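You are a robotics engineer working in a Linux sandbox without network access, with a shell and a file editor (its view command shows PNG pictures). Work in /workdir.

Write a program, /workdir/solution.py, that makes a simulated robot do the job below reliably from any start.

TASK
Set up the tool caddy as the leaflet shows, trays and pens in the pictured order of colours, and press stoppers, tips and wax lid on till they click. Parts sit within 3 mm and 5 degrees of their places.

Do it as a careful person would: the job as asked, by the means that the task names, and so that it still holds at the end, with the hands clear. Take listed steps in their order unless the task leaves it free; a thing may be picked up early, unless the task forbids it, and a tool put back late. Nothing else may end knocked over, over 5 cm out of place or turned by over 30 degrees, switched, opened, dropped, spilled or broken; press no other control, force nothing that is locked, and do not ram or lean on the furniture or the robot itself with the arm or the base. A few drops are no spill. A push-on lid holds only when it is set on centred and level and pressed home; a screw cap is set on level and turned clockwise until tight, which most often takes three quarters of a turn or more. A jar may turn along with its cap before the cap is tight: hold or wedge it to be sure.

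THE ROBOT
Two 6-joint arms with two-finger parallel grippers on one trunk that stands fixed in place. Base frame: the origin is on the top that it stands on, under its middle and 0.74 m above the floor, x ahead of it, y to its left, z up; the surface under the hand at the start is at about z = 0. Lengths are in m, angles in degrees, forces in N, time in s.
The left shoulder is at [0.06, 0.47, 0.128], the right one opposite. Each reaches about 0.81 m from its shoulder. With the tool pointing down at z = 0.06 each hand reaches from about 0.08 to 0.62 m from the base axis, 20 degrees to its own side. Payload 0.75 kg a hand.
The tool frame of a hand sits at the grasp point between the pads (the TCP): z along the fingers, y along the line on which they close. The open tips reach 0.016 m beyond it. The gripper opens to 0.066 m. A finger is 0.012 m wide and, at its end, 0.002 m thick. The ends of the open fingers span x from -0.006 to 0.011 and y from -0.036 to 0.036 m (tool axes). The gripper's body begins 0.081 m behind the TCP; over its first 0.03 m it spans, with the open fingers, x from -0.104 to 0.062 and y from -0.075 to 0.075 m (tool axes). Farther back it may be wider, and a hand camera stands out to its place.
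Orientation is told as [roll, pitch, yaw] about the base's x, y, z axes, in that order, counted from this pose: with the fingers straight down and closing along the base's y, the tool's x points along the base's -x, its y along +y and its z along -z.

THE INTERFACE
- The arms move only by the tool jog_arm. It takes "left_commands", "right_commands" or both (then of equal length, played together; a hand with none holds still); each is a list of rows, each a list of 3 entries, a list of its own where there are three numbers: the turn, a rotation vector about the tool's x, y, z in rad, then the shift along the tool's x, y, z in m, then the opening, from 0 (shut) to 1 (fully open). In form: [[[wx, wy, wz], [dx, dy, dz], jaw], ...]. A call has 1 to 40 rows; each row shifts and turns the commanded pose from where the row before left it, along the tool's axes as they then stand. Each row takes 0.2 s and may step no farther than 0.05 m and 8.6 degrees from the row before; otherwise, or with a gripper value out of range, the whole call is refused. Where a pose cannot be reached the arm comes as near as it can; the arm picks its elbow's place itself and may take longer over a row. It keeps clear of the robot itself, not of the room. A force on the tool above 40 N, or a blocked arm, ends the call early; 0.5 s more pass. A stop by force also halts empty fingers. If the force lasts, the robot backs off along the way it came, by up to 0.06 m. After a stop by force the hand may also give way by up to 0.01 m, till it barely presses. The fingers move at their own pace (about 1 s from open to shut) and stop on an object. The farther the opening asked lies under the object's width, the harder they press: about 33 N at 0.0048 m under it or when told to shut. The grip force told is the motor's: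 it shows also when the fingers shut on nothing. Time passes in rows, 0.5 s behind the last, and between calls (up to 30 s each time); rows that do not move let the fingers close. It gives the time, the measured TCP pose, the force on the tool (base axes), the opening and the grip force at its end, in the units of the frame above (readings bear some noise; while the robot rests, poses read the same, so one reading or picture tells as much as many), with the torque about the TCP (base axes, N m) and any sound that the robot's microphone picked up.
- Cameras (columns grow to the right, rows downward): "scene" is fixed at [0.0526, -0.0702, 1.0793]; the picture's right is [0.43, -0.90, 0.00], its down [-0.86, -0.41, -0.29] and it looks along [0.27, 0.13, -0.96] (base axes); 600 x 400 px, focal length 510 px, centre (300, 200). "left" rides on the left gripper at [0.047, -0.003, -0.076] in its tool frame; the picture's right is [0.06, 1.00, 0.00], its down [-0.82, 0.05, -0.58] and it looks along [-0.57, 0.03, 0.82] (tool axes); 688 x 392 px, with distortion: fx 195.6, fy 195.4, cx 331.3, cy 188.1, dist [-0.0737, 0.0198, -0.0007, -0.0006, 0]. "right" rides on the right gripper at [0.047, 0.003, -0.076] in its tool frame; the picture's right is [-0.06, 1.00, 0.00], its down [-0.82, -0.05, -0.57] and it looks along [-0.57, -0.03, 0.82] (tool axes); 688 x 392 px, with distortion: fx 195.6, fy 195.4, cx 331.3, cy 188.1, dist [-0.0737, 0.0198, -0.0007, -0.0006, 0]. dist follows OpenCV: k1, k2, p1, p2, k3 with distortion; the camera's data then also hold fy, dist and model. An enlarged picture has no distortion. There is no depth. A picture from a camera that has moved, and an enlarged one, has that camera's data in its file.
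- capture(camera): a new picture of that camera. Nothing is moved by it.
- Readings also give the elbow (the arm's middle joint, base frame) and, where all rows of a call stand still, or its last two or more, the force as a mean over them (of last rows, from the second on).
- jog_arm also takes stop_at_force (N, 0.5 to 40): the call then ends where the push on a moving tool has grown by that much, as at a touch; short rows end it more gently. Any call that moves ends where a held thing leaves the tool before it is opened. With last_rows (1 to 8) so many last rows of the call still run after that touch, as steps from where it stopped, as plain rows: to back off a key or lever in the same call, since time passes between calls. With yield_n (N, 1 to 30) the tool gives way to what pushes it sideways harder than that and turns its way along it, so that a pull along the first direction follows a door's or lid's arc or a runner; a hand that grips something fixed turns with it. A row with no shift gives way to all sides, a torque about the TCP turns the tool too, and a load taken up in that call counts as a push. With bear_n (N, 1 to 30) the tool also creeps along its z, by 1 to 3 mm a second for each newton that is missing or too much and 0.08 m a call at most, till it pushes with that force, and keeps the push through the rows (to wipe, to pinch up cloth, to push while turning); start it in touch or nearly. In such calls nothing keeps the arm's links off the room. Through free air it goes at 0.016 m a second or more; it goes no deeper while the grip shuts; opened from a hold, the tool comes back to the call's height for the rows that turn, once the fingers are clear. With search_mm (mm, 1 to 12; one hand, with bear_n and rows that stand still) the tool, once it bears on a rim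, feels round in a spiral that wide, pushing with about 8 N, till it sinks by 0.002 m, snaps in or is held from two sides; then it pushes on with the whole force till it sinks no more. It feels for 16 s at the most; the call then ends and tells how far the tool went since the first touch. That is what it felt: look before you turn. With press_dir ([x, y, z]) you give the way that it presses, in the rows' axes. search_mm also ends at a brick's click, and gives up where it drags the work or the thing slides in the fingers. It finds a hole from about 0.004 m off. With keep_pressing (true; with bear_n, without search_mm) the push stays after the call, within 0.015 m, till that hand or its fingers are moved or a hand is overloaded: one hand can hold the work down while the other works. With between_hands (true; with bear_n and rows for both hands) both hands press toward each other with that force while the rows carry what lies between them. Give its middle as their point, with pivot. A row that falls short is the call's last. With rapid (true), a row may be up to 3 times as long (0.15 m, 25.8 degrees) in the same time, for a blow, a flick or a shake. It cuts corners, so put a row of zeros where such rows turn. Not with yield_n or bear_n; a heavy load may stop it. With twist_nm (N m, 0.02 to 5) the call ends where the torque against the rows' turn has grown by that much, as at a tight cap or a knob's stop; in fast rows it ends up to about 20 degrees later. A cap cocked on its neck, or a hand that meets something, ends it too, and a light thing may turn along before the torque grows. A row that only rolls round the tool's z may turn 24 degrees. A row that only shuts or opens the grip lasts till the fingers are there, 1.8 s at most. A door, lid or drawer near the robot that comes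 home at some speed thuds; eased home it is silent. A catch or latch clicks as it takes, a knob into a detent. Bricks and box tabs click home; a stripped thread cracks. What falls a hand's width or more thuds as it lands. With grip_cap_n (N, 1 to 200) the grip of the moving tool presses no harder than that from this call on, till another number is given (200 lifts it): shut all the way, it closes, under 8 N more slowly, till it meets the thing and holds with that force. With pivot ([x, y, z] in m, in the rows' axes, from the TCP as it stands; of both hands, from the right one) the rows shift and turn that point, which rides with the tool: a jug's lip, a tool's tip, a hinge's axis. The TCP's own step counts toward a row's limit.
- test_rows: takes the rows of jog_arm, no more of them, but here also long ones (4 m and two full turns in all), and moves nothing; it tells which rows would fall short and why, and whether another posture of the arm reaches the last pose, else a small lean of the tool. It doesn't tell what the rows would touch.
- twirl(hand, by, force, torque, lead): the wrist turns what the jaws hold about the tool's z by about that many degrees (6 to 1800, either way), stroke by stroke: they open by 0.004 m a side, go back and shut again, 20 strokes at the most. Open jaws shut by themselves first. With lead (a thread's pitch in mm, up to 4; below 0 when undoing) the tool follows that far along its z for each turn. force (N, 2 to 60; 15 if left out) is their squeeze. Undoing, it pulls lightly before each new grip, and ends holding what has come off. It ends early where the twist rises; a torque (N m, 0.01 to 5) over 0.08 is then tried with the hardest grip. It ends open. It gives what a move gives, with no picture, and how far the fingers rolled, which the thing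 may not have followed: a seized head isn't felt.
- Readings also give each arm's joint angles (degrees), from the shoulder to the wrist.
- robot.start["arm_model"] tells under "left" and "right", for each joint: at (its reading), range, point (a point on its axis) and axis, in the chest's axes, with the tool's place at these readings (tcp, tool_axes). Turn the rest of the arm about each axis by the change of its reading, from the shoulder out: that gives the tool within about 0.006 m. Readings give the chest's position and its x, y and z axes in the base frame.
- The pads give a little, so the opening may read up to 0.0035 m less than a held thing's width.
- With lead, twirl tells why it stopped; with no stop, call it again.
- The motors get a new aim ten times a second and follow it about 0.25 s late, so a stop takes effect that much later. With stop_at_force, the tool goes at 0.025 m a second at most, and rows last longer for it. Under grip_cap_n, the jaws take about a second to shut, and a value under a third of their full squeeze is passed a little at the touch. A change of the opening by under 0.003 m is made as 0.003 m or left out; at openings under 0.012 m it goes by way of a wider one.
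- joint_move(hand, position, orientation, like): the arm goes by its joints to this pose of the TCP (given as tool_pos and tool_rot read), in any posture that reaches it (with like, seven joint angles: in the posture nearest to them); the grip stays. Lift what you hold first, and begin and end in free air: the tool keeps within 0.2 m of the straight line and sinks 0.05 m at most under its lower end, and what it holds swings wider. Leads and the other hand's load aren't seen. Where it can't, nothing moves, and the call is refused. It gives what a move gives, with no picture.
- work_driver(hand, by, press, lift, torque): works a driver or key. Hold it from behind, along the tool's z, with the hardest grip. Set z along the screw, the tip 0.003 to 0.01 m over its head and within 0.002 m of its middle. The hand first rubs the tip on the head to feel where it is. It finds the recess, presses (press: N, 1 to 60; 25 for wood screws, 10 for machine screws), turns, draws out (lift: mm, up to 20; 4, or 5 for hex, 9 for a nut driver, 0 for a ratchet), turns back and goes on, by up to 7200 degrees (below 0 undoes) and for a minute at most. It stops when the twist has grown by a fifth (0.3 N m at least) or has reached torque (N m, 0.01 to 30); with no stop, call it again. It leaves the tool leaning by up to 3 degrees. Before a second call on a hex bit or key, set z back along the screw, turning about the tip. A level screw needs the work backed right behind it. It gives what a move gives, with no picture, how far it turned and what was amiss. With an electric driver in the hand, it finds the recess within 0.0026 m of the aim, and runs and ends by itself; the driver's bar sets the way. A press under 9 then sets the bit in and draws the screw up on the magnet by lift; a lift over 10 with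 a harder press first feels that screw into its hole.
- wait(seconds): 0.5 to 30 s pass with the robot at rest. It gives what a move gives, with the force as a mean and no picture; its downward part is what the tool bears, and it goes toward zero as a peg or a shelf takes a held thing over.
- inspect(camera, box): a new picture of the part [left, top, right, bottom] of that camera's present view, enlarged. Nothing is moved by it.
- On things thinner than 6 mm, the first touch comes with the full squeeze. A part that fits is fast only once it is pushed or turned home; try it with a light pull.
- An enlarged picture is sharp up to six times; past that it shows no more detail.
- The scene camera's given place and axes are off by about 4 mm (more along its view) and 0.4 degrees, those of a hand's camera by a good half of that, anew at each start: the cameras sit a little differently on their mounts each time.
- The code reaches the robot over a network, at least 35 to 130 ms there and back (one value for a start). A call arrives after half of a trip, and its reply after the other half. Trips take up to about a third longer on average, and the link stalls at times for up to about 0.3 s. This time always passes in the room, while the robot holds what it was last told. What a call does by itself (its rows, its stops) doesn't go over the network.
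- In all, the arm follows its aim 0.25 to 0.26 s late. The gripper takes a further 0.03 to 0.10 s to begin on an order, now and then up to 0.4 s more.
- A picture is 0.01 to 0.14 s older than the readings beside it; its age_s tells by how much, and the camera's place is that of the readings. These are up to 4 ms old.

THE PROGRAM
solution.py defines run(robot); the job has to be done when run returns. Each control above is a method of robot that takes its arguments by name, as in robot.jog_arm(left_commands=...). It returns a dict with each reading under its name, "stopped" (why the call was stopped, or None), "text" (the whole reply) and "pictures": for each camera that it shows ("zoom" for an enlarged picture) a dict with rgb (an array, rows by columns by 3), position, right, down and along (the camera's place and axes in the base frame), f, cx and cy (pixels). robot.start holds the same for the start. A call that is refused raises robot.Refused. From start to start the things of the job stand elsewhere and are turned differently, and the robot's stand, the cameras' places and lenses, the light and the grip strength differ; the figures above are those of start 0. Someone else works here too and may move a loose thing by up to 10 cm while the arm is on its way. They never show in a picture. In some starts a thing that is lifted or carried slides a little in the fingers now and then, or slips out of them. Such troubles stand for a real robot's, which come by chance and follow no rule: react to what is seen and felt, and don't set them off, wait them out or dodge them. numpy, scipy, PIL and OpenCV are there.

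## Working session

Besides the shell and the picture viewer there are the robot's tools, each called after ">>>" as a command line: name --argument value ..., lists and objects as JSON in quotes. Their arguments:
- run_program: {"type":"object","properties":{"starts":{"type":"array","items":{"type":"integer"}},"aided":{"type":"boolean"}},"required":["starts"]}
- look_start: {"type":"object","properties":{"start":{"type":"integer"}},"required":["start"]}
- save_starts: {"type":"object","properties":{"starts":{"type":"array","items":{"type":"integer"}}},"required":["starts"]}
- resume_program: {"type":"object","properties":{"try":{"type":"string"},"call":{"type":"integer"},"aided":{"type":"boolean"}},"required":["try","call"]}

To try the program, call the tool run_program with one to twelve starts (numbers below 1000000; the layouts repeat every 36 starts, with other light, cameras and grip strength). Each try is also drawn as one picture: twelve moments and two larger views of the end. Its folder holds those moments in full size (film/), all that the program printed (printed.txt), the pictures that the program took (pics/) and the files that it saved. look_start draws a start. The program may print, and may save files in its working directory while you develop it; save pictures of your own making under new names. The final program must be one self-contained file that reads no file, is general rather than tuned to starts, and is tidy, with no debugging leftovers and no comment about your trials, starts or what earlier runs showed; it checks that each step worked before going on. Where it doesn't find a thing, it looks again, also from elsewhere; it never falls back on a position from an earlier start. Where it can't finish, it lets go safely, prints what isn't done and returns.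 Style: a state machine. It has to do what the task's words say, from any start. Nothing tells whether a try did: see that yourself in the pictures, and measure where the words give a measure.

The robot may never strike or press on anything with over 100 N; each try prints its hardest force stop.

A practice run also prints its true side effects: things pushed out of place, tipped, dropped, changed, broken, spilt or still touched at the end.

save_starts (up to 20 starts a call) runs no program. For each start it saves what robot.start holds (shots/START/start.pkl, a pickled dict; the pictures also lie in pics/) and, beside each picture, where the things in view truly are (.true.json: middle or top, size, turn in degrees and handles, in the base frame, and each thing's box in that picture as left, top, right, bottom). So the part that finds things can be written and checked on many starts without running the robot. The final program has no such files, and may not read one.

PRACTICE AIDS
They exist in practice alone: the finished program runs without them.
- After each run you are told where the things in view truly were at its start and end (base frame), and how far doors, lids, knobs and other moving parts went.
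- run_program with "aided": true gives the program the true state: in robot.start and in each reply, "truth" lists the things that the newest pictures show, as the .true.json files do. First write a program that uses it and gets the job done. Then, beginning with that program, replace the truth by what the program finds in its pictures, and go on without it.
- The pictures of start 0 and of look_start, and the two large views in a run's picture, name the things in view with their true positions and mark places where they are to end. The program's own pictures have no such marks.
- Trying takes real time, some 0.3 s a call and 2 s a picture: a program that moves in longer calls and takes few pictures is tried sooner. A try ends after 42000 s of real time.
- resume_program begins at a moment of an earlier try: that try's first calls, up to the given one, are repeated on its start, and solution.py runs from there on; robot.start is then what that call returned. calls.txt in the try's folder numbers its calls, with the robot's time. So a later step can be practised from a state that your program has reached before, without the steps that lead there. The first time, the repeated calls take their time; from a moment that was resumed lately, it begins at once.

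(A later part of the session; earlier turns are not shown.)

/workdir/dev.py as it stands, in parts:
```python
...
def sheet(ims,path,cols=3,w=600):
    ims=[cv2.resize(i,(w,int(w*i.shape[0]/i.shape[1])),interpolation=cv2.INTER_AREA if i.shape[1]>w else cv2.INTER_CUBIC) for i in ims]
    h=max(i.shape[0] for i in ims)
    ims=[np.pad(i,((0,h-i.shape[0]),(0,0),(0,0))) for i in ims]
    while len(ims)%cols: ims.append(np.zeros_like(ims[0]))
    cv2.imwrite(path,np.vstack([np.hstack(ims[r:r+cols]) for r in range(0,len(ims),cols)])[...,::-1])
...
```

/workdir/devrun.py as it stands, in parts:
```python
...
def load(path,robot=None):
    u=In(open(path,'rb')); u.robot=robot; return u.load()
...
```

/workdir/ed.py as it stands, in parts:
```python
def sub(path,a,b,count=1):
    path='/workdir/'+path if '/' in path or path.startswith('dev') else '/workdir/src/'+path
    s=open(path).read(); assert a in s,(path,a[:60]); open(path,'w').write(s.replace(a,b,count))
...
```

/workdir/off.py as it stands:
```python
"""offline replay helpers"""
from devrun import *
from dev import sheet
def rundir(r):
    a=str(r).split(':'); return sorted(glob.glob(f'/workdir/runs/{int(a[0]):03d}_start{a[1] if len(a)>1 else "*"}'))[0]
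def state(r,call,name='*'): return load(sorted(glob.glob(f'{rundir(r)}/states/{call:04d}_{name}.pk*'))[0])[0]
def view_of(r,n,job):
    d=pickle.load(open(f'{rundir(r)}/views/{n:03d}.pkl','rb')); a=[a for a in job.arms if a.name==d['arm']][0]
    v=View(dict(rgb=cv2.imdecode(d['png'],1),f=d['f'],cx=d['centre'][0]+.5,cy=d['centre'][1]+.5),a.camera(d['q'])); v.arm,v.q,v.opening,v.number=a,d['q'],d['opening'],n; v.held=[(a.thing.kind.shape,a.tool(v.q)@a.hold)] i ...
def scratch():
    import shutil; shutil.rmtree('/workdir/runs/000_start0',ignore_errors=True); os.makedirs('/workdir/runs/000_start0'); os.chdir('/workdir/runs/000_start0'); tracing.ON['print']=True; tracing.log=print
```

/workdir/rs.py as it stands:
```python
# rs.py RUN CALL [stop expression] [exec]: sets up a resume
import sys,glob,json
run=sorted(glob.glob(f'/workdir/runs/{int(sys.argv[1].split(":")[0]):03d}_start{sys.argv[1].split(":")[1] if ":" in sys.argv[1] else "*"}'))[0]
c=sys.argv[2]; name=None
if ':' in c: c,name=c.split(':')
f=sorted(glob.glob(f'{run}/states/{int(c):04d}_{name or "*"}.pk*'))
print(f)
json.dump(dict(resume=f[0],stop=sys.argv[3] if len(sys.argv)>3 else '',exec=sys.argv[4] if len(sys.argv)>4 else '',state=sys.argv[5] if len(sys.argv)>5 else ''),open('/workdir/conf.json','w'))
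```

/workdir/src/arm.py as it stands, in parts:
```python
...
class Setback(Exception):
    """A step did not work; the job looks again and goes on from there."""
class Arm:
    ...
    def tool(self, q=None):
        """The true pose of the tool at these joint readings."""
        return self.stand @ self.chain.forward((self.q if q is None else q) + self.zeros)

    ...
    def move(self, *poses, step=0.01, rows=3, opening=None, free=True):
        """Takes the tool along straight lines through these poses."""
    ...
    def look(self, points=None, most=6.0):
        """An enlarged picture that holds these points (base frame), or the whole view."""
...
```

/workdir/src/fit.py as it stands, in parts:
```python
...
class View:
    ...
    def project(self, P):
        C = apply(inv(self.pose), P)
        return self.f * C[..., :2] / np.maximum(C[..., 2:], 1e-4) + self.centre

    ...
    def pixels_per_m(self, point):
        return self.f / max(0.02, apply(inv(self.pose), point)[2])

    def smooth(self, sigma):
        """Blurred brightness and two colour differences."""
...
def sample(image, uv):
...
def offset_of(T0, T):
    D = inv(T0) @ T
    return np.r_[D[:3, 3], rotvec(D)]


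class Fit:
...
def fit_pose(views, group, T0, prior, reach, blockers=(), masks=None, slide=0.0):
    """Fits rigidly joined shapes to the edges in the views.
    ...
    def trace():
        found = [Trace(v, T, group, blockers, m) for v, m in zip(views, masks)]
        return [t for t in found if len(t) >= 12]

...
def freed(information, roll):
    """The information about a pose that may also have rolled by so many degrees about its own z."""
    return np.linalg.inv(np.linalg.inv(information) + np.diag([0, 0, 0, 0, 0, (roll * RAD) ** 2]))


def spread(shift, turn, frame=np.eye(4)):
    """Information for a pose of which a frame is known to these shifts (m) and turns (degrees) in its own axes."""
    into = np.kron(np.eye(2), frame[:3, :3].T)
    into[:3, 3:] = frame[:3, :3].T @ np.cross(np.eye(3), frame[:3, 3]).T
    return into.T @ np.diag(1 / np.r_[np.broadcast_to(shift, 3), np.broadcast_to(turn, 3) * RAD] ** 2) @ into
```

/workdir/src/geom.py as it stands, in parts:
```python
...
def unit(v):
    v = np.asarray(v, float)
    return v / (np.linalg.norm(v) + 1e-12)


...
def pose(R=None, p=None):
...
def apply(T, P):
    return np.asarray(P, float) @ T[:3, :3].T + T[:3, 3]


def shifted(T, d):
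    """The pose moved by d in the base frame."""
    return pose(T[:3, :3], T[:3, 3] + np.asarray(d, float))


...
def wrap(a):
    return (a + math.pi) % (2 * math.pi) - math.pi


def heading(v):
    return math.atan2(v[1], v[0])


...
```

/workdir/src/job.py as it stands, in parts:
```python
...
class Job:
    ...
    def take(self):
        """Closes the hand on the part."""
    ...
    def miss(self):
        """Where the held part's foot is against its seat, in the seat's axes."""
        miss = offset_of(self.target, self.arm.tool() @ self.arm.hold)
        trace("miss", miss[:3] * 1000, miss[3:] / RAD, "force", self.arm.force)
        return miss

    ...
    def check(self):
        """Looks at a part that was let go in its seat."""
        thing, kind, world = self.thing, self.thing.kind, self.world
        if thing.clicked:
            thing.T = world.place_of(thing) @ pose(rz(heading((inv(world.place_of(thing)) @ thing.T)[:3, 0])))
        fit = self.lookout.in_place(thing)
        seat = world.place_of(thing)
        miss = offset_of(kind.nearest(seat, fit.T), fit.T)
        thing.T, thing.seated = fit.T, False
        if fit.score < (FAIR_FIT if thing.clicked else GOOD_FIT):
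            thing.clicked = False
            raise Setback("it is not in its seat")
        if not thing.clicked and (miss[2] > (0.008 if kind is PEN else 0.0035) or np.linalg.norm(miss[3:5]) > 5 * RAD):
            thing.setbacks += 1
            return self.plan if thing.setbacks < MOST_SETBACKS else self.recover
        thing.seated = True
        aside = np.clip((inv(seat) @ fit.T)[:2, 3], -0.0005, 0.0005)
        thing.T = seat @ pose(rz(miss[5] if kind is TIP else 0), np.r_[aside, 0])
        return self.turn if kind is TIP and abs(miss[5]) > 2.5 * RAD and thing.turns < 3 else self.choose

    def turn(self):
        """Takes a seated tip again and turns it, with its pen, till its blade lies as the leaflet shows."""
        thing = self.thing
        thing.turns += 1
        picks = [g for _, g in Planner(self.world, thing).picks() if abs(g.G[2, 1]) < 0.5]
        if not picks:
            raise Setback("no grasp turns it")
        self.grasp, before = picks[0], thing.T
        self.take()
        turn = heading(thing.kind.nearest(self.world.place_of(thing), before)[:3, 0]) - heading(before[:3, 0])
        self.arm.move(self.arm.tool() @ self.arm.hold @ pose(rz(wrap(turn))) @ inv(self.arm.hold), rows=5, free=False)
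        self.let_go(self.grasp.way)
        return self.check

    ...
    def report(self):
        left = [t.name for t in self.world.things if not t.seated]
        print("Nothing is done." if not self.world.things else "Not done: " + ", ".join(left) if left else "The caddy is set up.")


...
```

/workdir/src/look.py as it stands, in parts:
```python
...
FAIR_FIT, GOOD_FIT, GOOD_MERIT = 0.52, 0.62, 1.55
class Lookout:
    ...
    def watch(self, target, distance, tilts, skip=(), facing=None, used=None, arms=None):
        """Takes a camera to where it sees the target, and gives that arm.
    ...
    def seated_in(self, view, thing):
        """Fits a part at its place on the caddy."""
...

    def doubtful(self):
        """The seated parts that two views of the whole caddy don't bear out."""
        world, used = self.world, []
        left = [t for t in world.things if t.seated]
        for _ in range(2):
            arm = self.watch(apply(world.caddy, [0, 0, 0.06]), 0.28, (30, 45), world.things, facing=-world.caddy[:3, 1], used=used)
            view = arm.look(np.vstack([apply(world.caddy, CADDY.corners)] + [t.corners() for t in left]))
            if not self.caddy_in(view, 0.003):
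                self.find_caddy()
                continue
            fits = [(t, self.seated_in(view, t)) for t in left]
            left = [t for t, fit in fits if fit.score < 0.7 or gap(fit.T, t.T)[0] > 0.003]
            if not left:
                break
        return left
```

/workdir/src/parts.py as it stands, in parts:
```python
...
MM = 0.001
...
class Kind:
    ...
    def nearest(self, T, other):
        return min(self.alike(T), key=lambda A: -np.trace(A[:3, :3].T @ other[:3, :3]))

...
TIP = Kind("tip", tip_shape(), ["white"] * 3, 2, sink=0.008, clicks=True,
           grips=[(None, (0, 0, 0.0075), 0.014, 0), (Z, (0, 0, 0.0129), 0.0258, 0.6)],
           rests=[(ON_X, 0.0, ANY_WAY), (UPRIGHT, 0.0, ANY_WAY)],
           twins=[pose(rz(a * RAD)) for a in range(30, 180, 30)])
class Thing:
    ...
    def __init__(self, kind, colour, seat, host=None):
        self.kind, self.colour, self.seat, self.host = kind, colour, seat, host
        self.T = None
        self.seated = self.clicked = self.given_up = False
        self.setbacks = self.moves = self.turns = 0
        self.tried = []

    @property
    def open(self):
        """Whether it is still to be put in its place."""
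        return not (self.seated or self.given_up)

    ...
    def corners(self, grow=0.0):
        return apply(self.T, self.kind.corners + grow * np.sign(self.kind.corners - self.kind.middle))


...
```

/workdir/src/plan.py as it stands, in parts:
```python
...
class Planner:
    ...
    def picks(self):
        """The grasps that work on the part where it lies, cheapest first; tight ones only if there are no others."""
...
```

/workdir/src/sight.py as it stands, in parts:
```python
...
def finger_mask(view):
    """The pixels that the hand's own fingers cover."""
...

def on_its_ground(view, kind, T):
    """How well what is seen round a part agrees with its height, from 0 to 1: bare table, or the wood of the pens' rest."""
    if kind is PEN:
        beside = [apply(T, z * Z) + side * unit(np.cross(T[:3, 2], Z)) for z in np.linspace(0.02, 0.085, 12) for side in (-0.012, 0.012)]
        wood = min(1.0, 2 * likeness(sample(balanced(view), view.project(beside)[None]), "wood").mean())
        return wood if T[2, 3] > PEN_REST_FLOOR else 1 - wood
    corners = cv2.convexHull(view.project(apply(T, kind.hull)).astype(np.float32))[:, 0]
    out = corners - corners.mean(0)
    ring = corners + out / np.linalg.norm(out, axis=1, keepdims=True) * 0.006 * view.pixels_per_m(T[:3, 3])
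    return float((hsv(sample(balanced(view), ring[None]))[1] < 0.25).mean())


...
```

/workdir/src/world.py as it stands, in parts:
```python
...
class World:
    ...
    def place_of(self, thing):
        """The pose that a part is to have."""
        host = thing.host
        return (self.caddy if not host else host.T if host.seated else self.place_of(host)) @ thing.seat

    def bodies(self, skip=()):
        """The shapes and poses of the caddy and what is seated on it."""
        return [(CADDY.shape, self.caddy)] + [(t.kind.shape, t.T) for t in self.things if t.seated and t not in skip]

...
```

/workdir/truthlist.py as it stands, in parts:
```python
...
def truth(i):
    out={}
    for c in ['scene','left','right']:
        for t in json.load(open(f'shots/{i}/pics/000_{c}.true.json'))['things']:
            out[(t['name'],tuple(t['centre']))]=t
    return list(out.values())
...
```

```bash
cd /workdir; cat > t36.py <<'EOF'
from off import *
r='34:7'; job=state('33:7',705,'finish'); w=job.world; L=job.lookout
E=pickle.load(open(rundir(r)+'/exp1.pkl','rb')); truth={-3:-158+180,-2:31,-1:23}; ims=[]
for k,dist,tilt,n in E:
    th=w.things[k]; v=view_of(r,n,job); res=[]
    for turn in (0,-15,15):
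        prior=freed(spread([0.002,0.002,0.002],2.5),10)
        f=fit_pose([v],TIP.group,th.T@pose(rz(turn*RAD)),prior,0.003,w.bodies([th]),[finger_mask(v)])
        res.append(((heading(f.T[:3,0])/RAD-truth[k]+90)%180-90,f.score,(f.T[2,3]-th.T[2,3])*1000))
    way=unit(v.pose[:3,3]-th.middle); rel=(heading(way)-heading(th.T[:3,0]))/RAD%180
    print(k,dist,tilt,n,f'rel {rel:.0f} ppm {v.pixels_per_m(th.middle)/1000:.1f}',*[f'{a:.1f}/{s:.2f}/{z:.1f}' for a,s,z in res])
    c=v.project(th.middle).astype(int); im=v.rgb[max(0,c[1]-130):c[1]+130,max(0,c[0]-130):c[0]+130]; ims.append(cv2.putText(cv2.resize(im,(260,260)),str(n),(4,20),0,0.7,(255,255,0),2))
sheet(ims,'v/a.png',7,200)
EOF
python t36.py
```

```text
-3 0.125 0 195 rel 68 ppm 8.8 0.8/0.85/0.2 0.8/0.86/0.2 0.8/0.85/0.2
-3 0.125 15 196 rel 7 ppm 8.9 2.5/0.82/0.1 1.9/0.82/0.0 3.3/0.80/0.1
-3 0.125 15 197 rel 128 ppm 9.1 0.8/0.79/-0.2 -0.6/0.74/-0.1 2.0/0.77/-0.1
-3 0.125 15 198 rel 68 ppm 8.9 0.5/0.76/1.2 -2.9/0.69/0.8 0.6/0.77/1.3
-3 0.125 30 199 rel 38 ppm 9.2 0.8/0.78/1.1 -0.1/0.74/1.7 0.7/0.78/1.0
-3 0.125 30 200 rel 158 ppm 9.0 1.2/0.80/0.4 1.1/0.80/0.5 1.2/0.80/0.4
-3 0.125 30 201 rel 99 ppm 9.1 0.8/0.75/-0.3 0.7/0.75/-0.3 0.6/0.74/-0.3
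-3 0.16 45 202 rel 158 ppm 7.4 0.8/0.83/0.6 0.8/0.83/0.6 0.8/0.83/0.5
-3 0.16 45 203 rel 38 ppm 7.4 -0.3/0.76/1.3 -3.3/0.73/1.5 -0.3/0.76/1.2
-2 0.125 0 204 rel 168 ppm 8.9 2.7/0.80/1.2 -2.7/0.82/1.2 4.0/0.83/1.2
-2 0.125 15 205 rel 31 ppm 9.0 -1.8/0.80/1.1 -1.7/0.79/1.1 -1.2/0.79/1.1
-2 0.125 15 206 rel 0 ppm 8.9 2.4/0.78/1.2 -2.4/0.77/1.2 2.7/0.79/1.2
-2 0.125 15 207 rel 91 ppm 9.1 0.2/0.77/0.8 -1.6/0.76/0.8 3.4/0.75/0.8
-2 0.125 30 208 rel 151 ppm 9.1 0.9/0.82/0.7 0.7/0.82/0.7 0.8/0.82/0.7
-2 0.125 30 209 rel 30 ppm 9.2 -1.6/0.74/1.1 -5.1/0.70/1.0 -0.4/0.77/1.3
-2 0.125 30 210 rel 89 ppm 9.3 -2.8/0.67/1.2 -5.2/0.65/1.3 0.3/0.67/1.5
-2 0.16 45 211 rel 90 ppm 7.4 -0.6/0.72/0.4 -8.1/0.66/2.2 0.1/0.71/0.3
-2 0.16 45 212 rel 31 ppm 7.4 -1.1/0.78/2.2 -1.3/0.77/2.3 -1.0/0.79/2.2
-1 0.125 0 213 rel 112 ppm 8.8 0.8/0.83/0.8 0.6/0.84/0.8 1.5/0.84/0.9
-1 0.125 15 214 rel 65 ppm 9.1 -1.6/0.72/0.8 -1.9/0.72/0.9 3.8/0.74/0.9
-1 0.125 15 215 rel 34 ppm 9.0 -0.7/0.79/1.1 -0.9/0.78/1.1 -0.5/0.78/1.2
-1 0.125 15 216 rel 154 ppm 9.0 -0.6/0.81/0.7 -1.8/0.80/0.8 7.4/0.75/0.7
-1 0.125 30 217 rel 5 ppm 9.2 -0.9/0.75/0.9 -1.0/0.75/0.9 4.4/0.69/0.8
-1 0.125 30 218 rel 64 ppm 9.1 -2.9/0.65/1.5 -3.7/0.65/1.5 -0.3/0.68/2.3
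-1 0.125 30 219 rel 125 ppm 9.2 1.7/0.70/1.6 1.6/0.71/1.6 1.9/0.69/1.9
-1 0.16 45 220 rel 125 ppm 7.5 10.9/0.70/0.8 4.1/0.70/1.6 12.0/0.72/0.7
-1 0.16 45 221 rel 4 ppm 7.3 4.2/0.79/0.8 2.0/0.81/0.8 5.3/0.79/0.9
```

View /workdir/v/a.png

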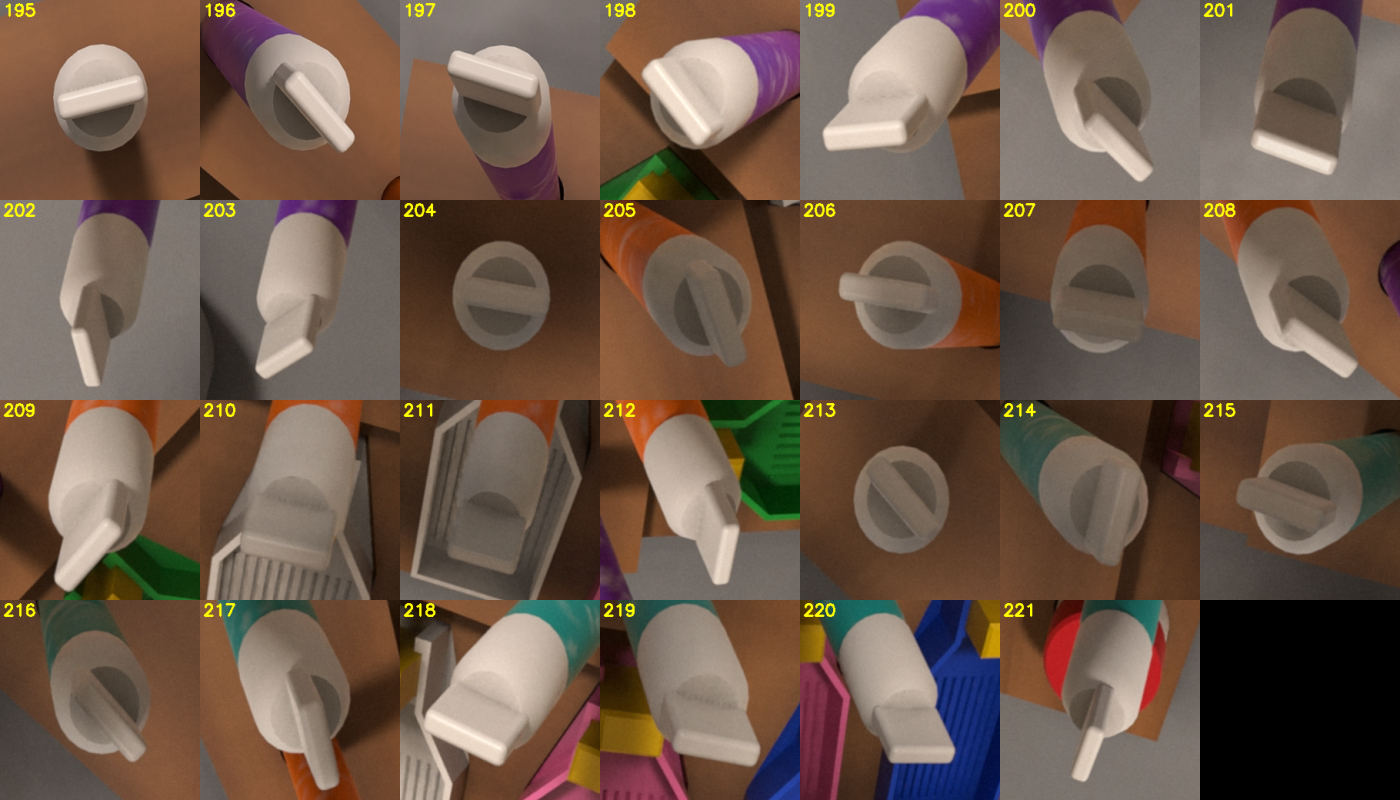

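```bash
cd /workdir; cat > t37.py <<'EOF'
from off import *
def blade(view,T,along=4.0,across=2.6,span=20):
    u,v=np.meshgrid(np.linspace(-along,along,33)*MM,np.linspace(-across,across,53)*MM)
    grid=np.stack([u,v,np.full_like(u,0.0255)],-1)
    turns=np.arange(-span,span+.1,0.25)
    im=view.smooth(0.8)[...,0]
    sharp=[(np.diff(sample(im,view.project(apply(T@pose(rz(t*RAD)),grid))).mean(1))**2).sum() for t in turns]
    sharp=np.array(sharp); k=np.argmax(sharp); top=np.maximum(sharp-0.85*sharp.max(),0)
    return turns[k],(top@turns)/top.sum(),sharp.max()/np.median(sharp)
if __name__=='__main__':
  r='34:7'; job=state('33:7',705,'finish'); w=job.world; L=job.lookout
  E=pickle.load(open(rundir(r)+'/exp1.pkl','rb')); truth={-3:-158+180,-2:31,-1:23}
  for k,dist,tilt,n in E:
    th=w.things[k]; v=view_of(r,n,job); res=[]
    f=L.seated_in(v,th); T=pose(rz(heading(f.T[:3,0])),f.T[:3,3]); T=shifted(T,apply(f.T,[0,0,.0255])-apply(T,[0,0,.0255]))
    e=lambda a:(heading(T[:3,0])/RAD+a-truth[k]+90)%180-90
    way=unit(v.pose[:3,3]-th.middle); rel=(heading(way)-heading(th.T[:3,0]))/RAD%180
    print(k,dist,tilt,n,f'rel {rel:3.0f} fit {e(0):5.1f} |',*[f'{e(a):5.1f} {e(b):5.1f} x{c:.1f} |' for a,b,c in (blade(v,T),blade(v,T,3.5,2.2),blade(v,T,4.3,2.2))])
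EOF
python t37.py
```

```text
-3 0.125 0 195 rel  68 fit   0.8 |   0.8   0.7 x2.2 |   0.8   0.7 x2.1 |   0.8   0.7 x2.4 |
-3 0.125 15 196 rel   7 fit   1.9 |   0.9   0.9 x2.4 |   0.9   0.8 x2.2 |   0.9   0.9 x2.6 |
-3 0.125 15 197 rel 128 fit   0.8 |   0.6   0.5 x2.4 |   0.6   0.6 x2.2 |   0.6   0.5 x2.6 |
-3 0.125 15 198 rel  68 fit   0.6 |   0.6   0.6 x2.2 |   0.3   0.4 x2.1 |   0.6   0.7 x2.4 |
-3 0.125 30 199 rel  38 fit   0.7 |   0.9   0.9 x2.5 |   0.9   0.9 x2.3 |   0.9   0.9 x2.8 |
-3 0.125 30 200 rel 158 fit   1.2 |   0.4   0.6 x2.0 |   0.4   0.7 x1.9 |   0.4   0.6 x2.4 |
-3 0.125 30 201 rel  99 fit   0.8 |   0.6   0.6 x1.9 |   0.6   0.6 x1.7 |   0.6   0.6 x2.0 |
-3 0.16 45 202 rel 158 fit   0.8 |   0.8   0.6 x2.3 |   0.6   0.6 x2.1 |   0.6   0.6 x2.5 |
-3 0.16 45 203 rel  38 fit  -0.3 |   0.7   0.9 x2.2 |   0.7   0.9 x2.1 |   0.7   0.9 x2.6 |
-2 0.125 0 204 rel 168 fit   4.0 |   0.2   0.3 x3.5 |   0.2   0.3 x3.3 |   0.2   0.4 x3.9 |
-2 0.125 15 205 rel  31 fit  -1.8 |   0.7   1.2 x3.0 |  -0.0  -0.0 x3.5 |  -0.0  -0.1 x4.3 |
-2 0.125 15 206 rel   0 fit   2.7 |   0.2   0.7 x2.5 |   1.7   1.2 x2.0 |   0.2   0.4 x3.1 |
-2 0.125 15 207 rel  91 fit   0.2 |   0.9   1.1 x2.0 |   1.2   1.2 x2.2 |   0.9   1.0 x3.2 |
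-2 0.125 30 208 rel 151 fit   0.7 |   1.0   1.0 x2.2 |   1.0   1.2 x2.0 |   1.0   0.9 x2.2 |
-2 0.125 30 209 rel  30 fit  -0.4 |   0.6   0.4 x2.1 |   0.4   0.4 x2.0 |   0.4   0.4 x2.3 |
-2 0.125 30 210 rel  89 fit   0.3 |  -1.0  -1.1 x3.1 |  -1.0  -0.9 x2.9 |  -1.0  -1.0 x3.5 |
-2 0.16 45 211 rel  90 fit  -0.6 |  -1.6  -1.4 x2.3 |  -1.4  -1.4 x2.1 |  -1.4  -1.4 x2.7 |
-2 0.16 45 212 rel  31 fit  -1.0 |  -0.8  -0.7 x2.1 |  -0.5  -0.6 x2.0 |  -0.8  -0.8 x2.4 |
-1 0.125 0 213 rel 112 fit   0.6 |   0.4   0.3 x4.8 |   0.4   0.3 x4.5 |   0.4   0.3 x5.5 |
-1 0.125 15 214 rel  65 fit   3.8 |   1.8   2.1 x1.8 |   1.0   1.3 x1.9 |   2.5   2.7 x2.4 |
-1 0.125 15 215 rel  34 fit  -0.7 | -20.7  -7.0 x1.5 | -13.2 -10.8 x1.4 | -13.5 -14.1 x1.8 |
-1 0.125 15 216 rel 154 fit  -0.6 |   0.4   0.4 x2.4 |  -0.1  -0.2 x1.8 |  -0.6  -0.8 x1.9 |
-1 0.125 30 217 rel   5 fit  -1.0 |   4.8   5.5 x2.4 |   3.3   3.1 x2.4 |   3.5   3.4 x2.8 |
-1 0.125 30 218 rel  64 fit  -0.3 |   0.5   0.5 x2.6 |   0.5   0.5 x2.4 |   0.5   0.4 x3.1 |
-1 0.125 30 219 rel 125 fit   1.6 |   0.8   0.8 x2.5 |   0.8   0.8 x2.4 |   0.8   0.9 x3.0 |
-1 0.16 45 220 rel 125 fit  12.0 |   0.8   0.8 x2.4 |   0.8   0.8 x2.3 |   0.8   0.7 x2.8 |
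-1 0.16 45 221 rel   4 fit   2.0 |   0.2   0.4 x2.7 |   0.5   0.3 x2.4 |   0.5   0.3 x2.9 |
```

```bash
cd /workdir; cat > e1.py <<'EOF'
from ed import *
sub('sight.py','''def on_its_ground(view, kind, T):''','''def blade_turn(view, T):
    """How far the blade of an upright tip is turned from T: the direction in which its long edges are sharpest."""
    u, v = np.meshgrid(np.linspace(-4, 4, 33), np.linspace(-2.2, 2.2, 45))
    top, image = np.stack([u, v, np.full_like(u, 25.5)], -1) * MM, view.smooth(0.8)[..., 0]
    across = lambda turn: sample(image, view.project(apply(T @ pose(rz(turn)), top))).mean(1)
    return max(np.arange(-90, 90, 0.25) * RAD, key=lambda turn: (np.diff(across(turn)) ** 2).sum())


def on_its_ground(view, kind, T):''')
sub('look.py','''    def doubtful(self):''','''    def blade(self, tip):
        """How far a seated tip's blade is turned from where it was thought to be, as seen from straight above."""
        arm = self.watch(tip.middle + 0.012 * Z, 0.125, (0, 10, 20, 30), [tip], facing=10 * Z)
        view = arm.look(tip.corners(0.002))
        fit = self.seated_in(view, tip)
        if fit.score < FAIR_FIT:
            raise Setback("its blade can't be made out")
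        return blade_turn(view, shifted(tip.T, (apply(fit.T, tip.kind.middle) - tip.middle) * [1, 1, 0]))

    def doubtful(self):''')
sub('job.py','''        return self.turn if kind is TIP and abs(miss[5]) > 2.5 * RAD and thing.turns < 3 else self.choose
''','''        return self.check_blade if kind is TIP else self.choose

    def check_blade(self):
        thing = self.thing
        thing.T = thing.T @ pose(rz(self.lookout.blade(thing)))
        thing.askew = offset_of(thing.kind.nearest(self.world.place_of(thing), thing.T), thing.T)[5]
        trace("askew", thing.askew / RAD)
        return self.turn if abs(thing.askew) > 2.2 * RAD and thing.turns < 4 else self.choose
''')
sub('job.py','''        self.grasp, before = picks[0], thing.T
        self.take()
        turn = heading(thing.kind.nearest(self.world.place_of(thing), before)[:3, 0]) - heading(before[:3, 0])
        self.arm.move(self.arm.tool() @ self.arm.hold @ pose(rz(wrap(turn))) @ inv(self.arm.hold), rows=5, free=False)''','''        self.grasp = picks[0]
        self.take()
        self.arm.move(self.arm.tool() @ self.arm.hold @ pose(rz(-thing.askew)) @ inv(self.arm.hold), rows=5, free=False)''')
sub('job.py','''if not t.seated]
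        print(''','''if not t.seated or abs(t.askew) > 5 * RAD]
        print(''')
sub('parts.py','''        self.tried = []
''','''        self.askew, self.tried = 0.0, []
''')
EOF
python e1.py; grep -n "wrap" src/*.py; python rs.py 33:7 694:check "" "
for t in job.world.things: t.askew=0.0; t.turns=0
job.thing=job.world.things[-3]
job.world.things[-2].seated=True
import job as JJ
_c=job.choose
todo=[job.world.things[-2],job.world.things[-1]]
def nxt():
    if todo:
        job.thing=todo.pop(0); return job.check
    return job.finish
JJ.Job.choose=lambda s,f=nxt:f()
" check; cat conf.json; sed -i 's/if conf.get(.exec.): exec(conf\[.exec.\])/if conf.get("exec"): exec(conf["exec"],dict(globals(),job=job,p=p))/' devrun.py; grep -n exec devrun.py
```

```text
src/geom.py:78:def wrap(a):
src/geom.py:162:        found = [like + wrap(q - like) for q in found]
['/workdir/runs/033_start7/states/0694_check.pkl']
{"resume": "/workdir/runs/033_start7/states/0694_check.pkl", "stop": "", "exec": "\nfor t in job.world.things: t.askew=0.0; t.turns=0\njob.thing=job.world.things[-3]\njob.world.things[-2].seated=True\nimport job as JJ\n_c=job.choose\ntodo=[job.world.things[-2],job.world.things[-1]]\ndef nxt():\n    if todo:\n        job.thing=todo.pop(0); return job.check\n    return job.finish\nJJ.Job.choose=lambda s,f=nxt:f()\n", "state": "check"}38:        if conf.get("exec"): exec(conf["exec"],dict(globals(),job=job,p=p))
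```

>>> resume_program --try "033_start7" --call 694

```text
start 7: the program ran to its end; ended at 1161 s after 52 calls; force stops 0; side effects: none; picture: runs/035_start7/film.png
truly, at the start (base frame, m): tool caddy middle [0.258, 0.087, 0.017], turned 28.0 degrees; spouted tray middle [0.466, 0.097, 0.009], turned -176.0 degrees; spouted tray middle [0.369, 0.547, 0.009], turned 93.0 degrees; spouted tray middle [0.59, 0.363, 0.009], turned 173.0 degrees; spouted tray middle [0.195, 0.327, 0.009], turned 93.0 degrees; resin pen middle [0.283, -0.238, 0.019], turned -101.0 degrees; resin pen middle [0.301, -0.142, 0.019], turned -101.0 degrees; resin pen middle [0.292, -0.191, 0.019], turned -101.0 degrees; wax pot middle [0.464, -0.075, 0.011], turned -80.0 degrees; spout stopper middle [0.395, 0.284, 0.005], turned -49.0 degrees; spout stopper middle [0.456, 0.256, 0.005], turned -161.0 degrees; spout stopper middle [0.489, 0.384, 0.005], turned -138.0 degrees; spout stopper middle [0.335, 0.425, 0.005], turned 22.0 degrees; placer tip middle [0.477, 0.002, 0.007], turned 58.0 degrees; placer tip middle [0.198, -0.175, 0.007], turned 131.0 degrees; placer tip middle [0.447, -0.163, 0.007], turned 40.0 degrees
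truly, at the end (base frame, m): tool caddy middle [0.258, 0.088, 0.017], turned 28.0 degrees; spouted tray middle [0.184, 0.019, 0.021], turned 28.0 degrees; spouted tray middle [0.241, 0.049, 0.021], turned 27.0 degrees; spouted tray middle [0.298, 0.079, 0.021], turned 27.0 degrees; spouted tray middle [0.355, 0.108, 0.021], turned 28.0 degrees; resin pen middle [0.145, 0.095, 0.068], turned -147.0 degrees; resin pen middle [0.199, 0.122, 0.068], turned -132.0 degrees; resin pen middle [0.252, 0.15, 0.068], turned -162.0 degrees; wax pot middle [0.315, 0.184, 0.023], turned -4.0 degrees; spout stopper middle [0.281, 0.112, 0.029], turned -153.0 degrees; spout stopper middle [0.224, 0.082, 0.029], turned -153.0 degrees; spout stopper middle [0.167, 0.052, 0.029], turned -152.0 degrees; spout stopper middle [0.338, 0.141, 0.029], turned -152.0 degrees; placer tip middle [0.145, 0.095, 0.129], turned -153.0 degrees; placer tip middle [0.198, 0.122, 0.129], turned 28.0 degrees; placer tip middle [0.252, 0.15, 0.129], turned 27.0 degrees
The caddy is set up.
```

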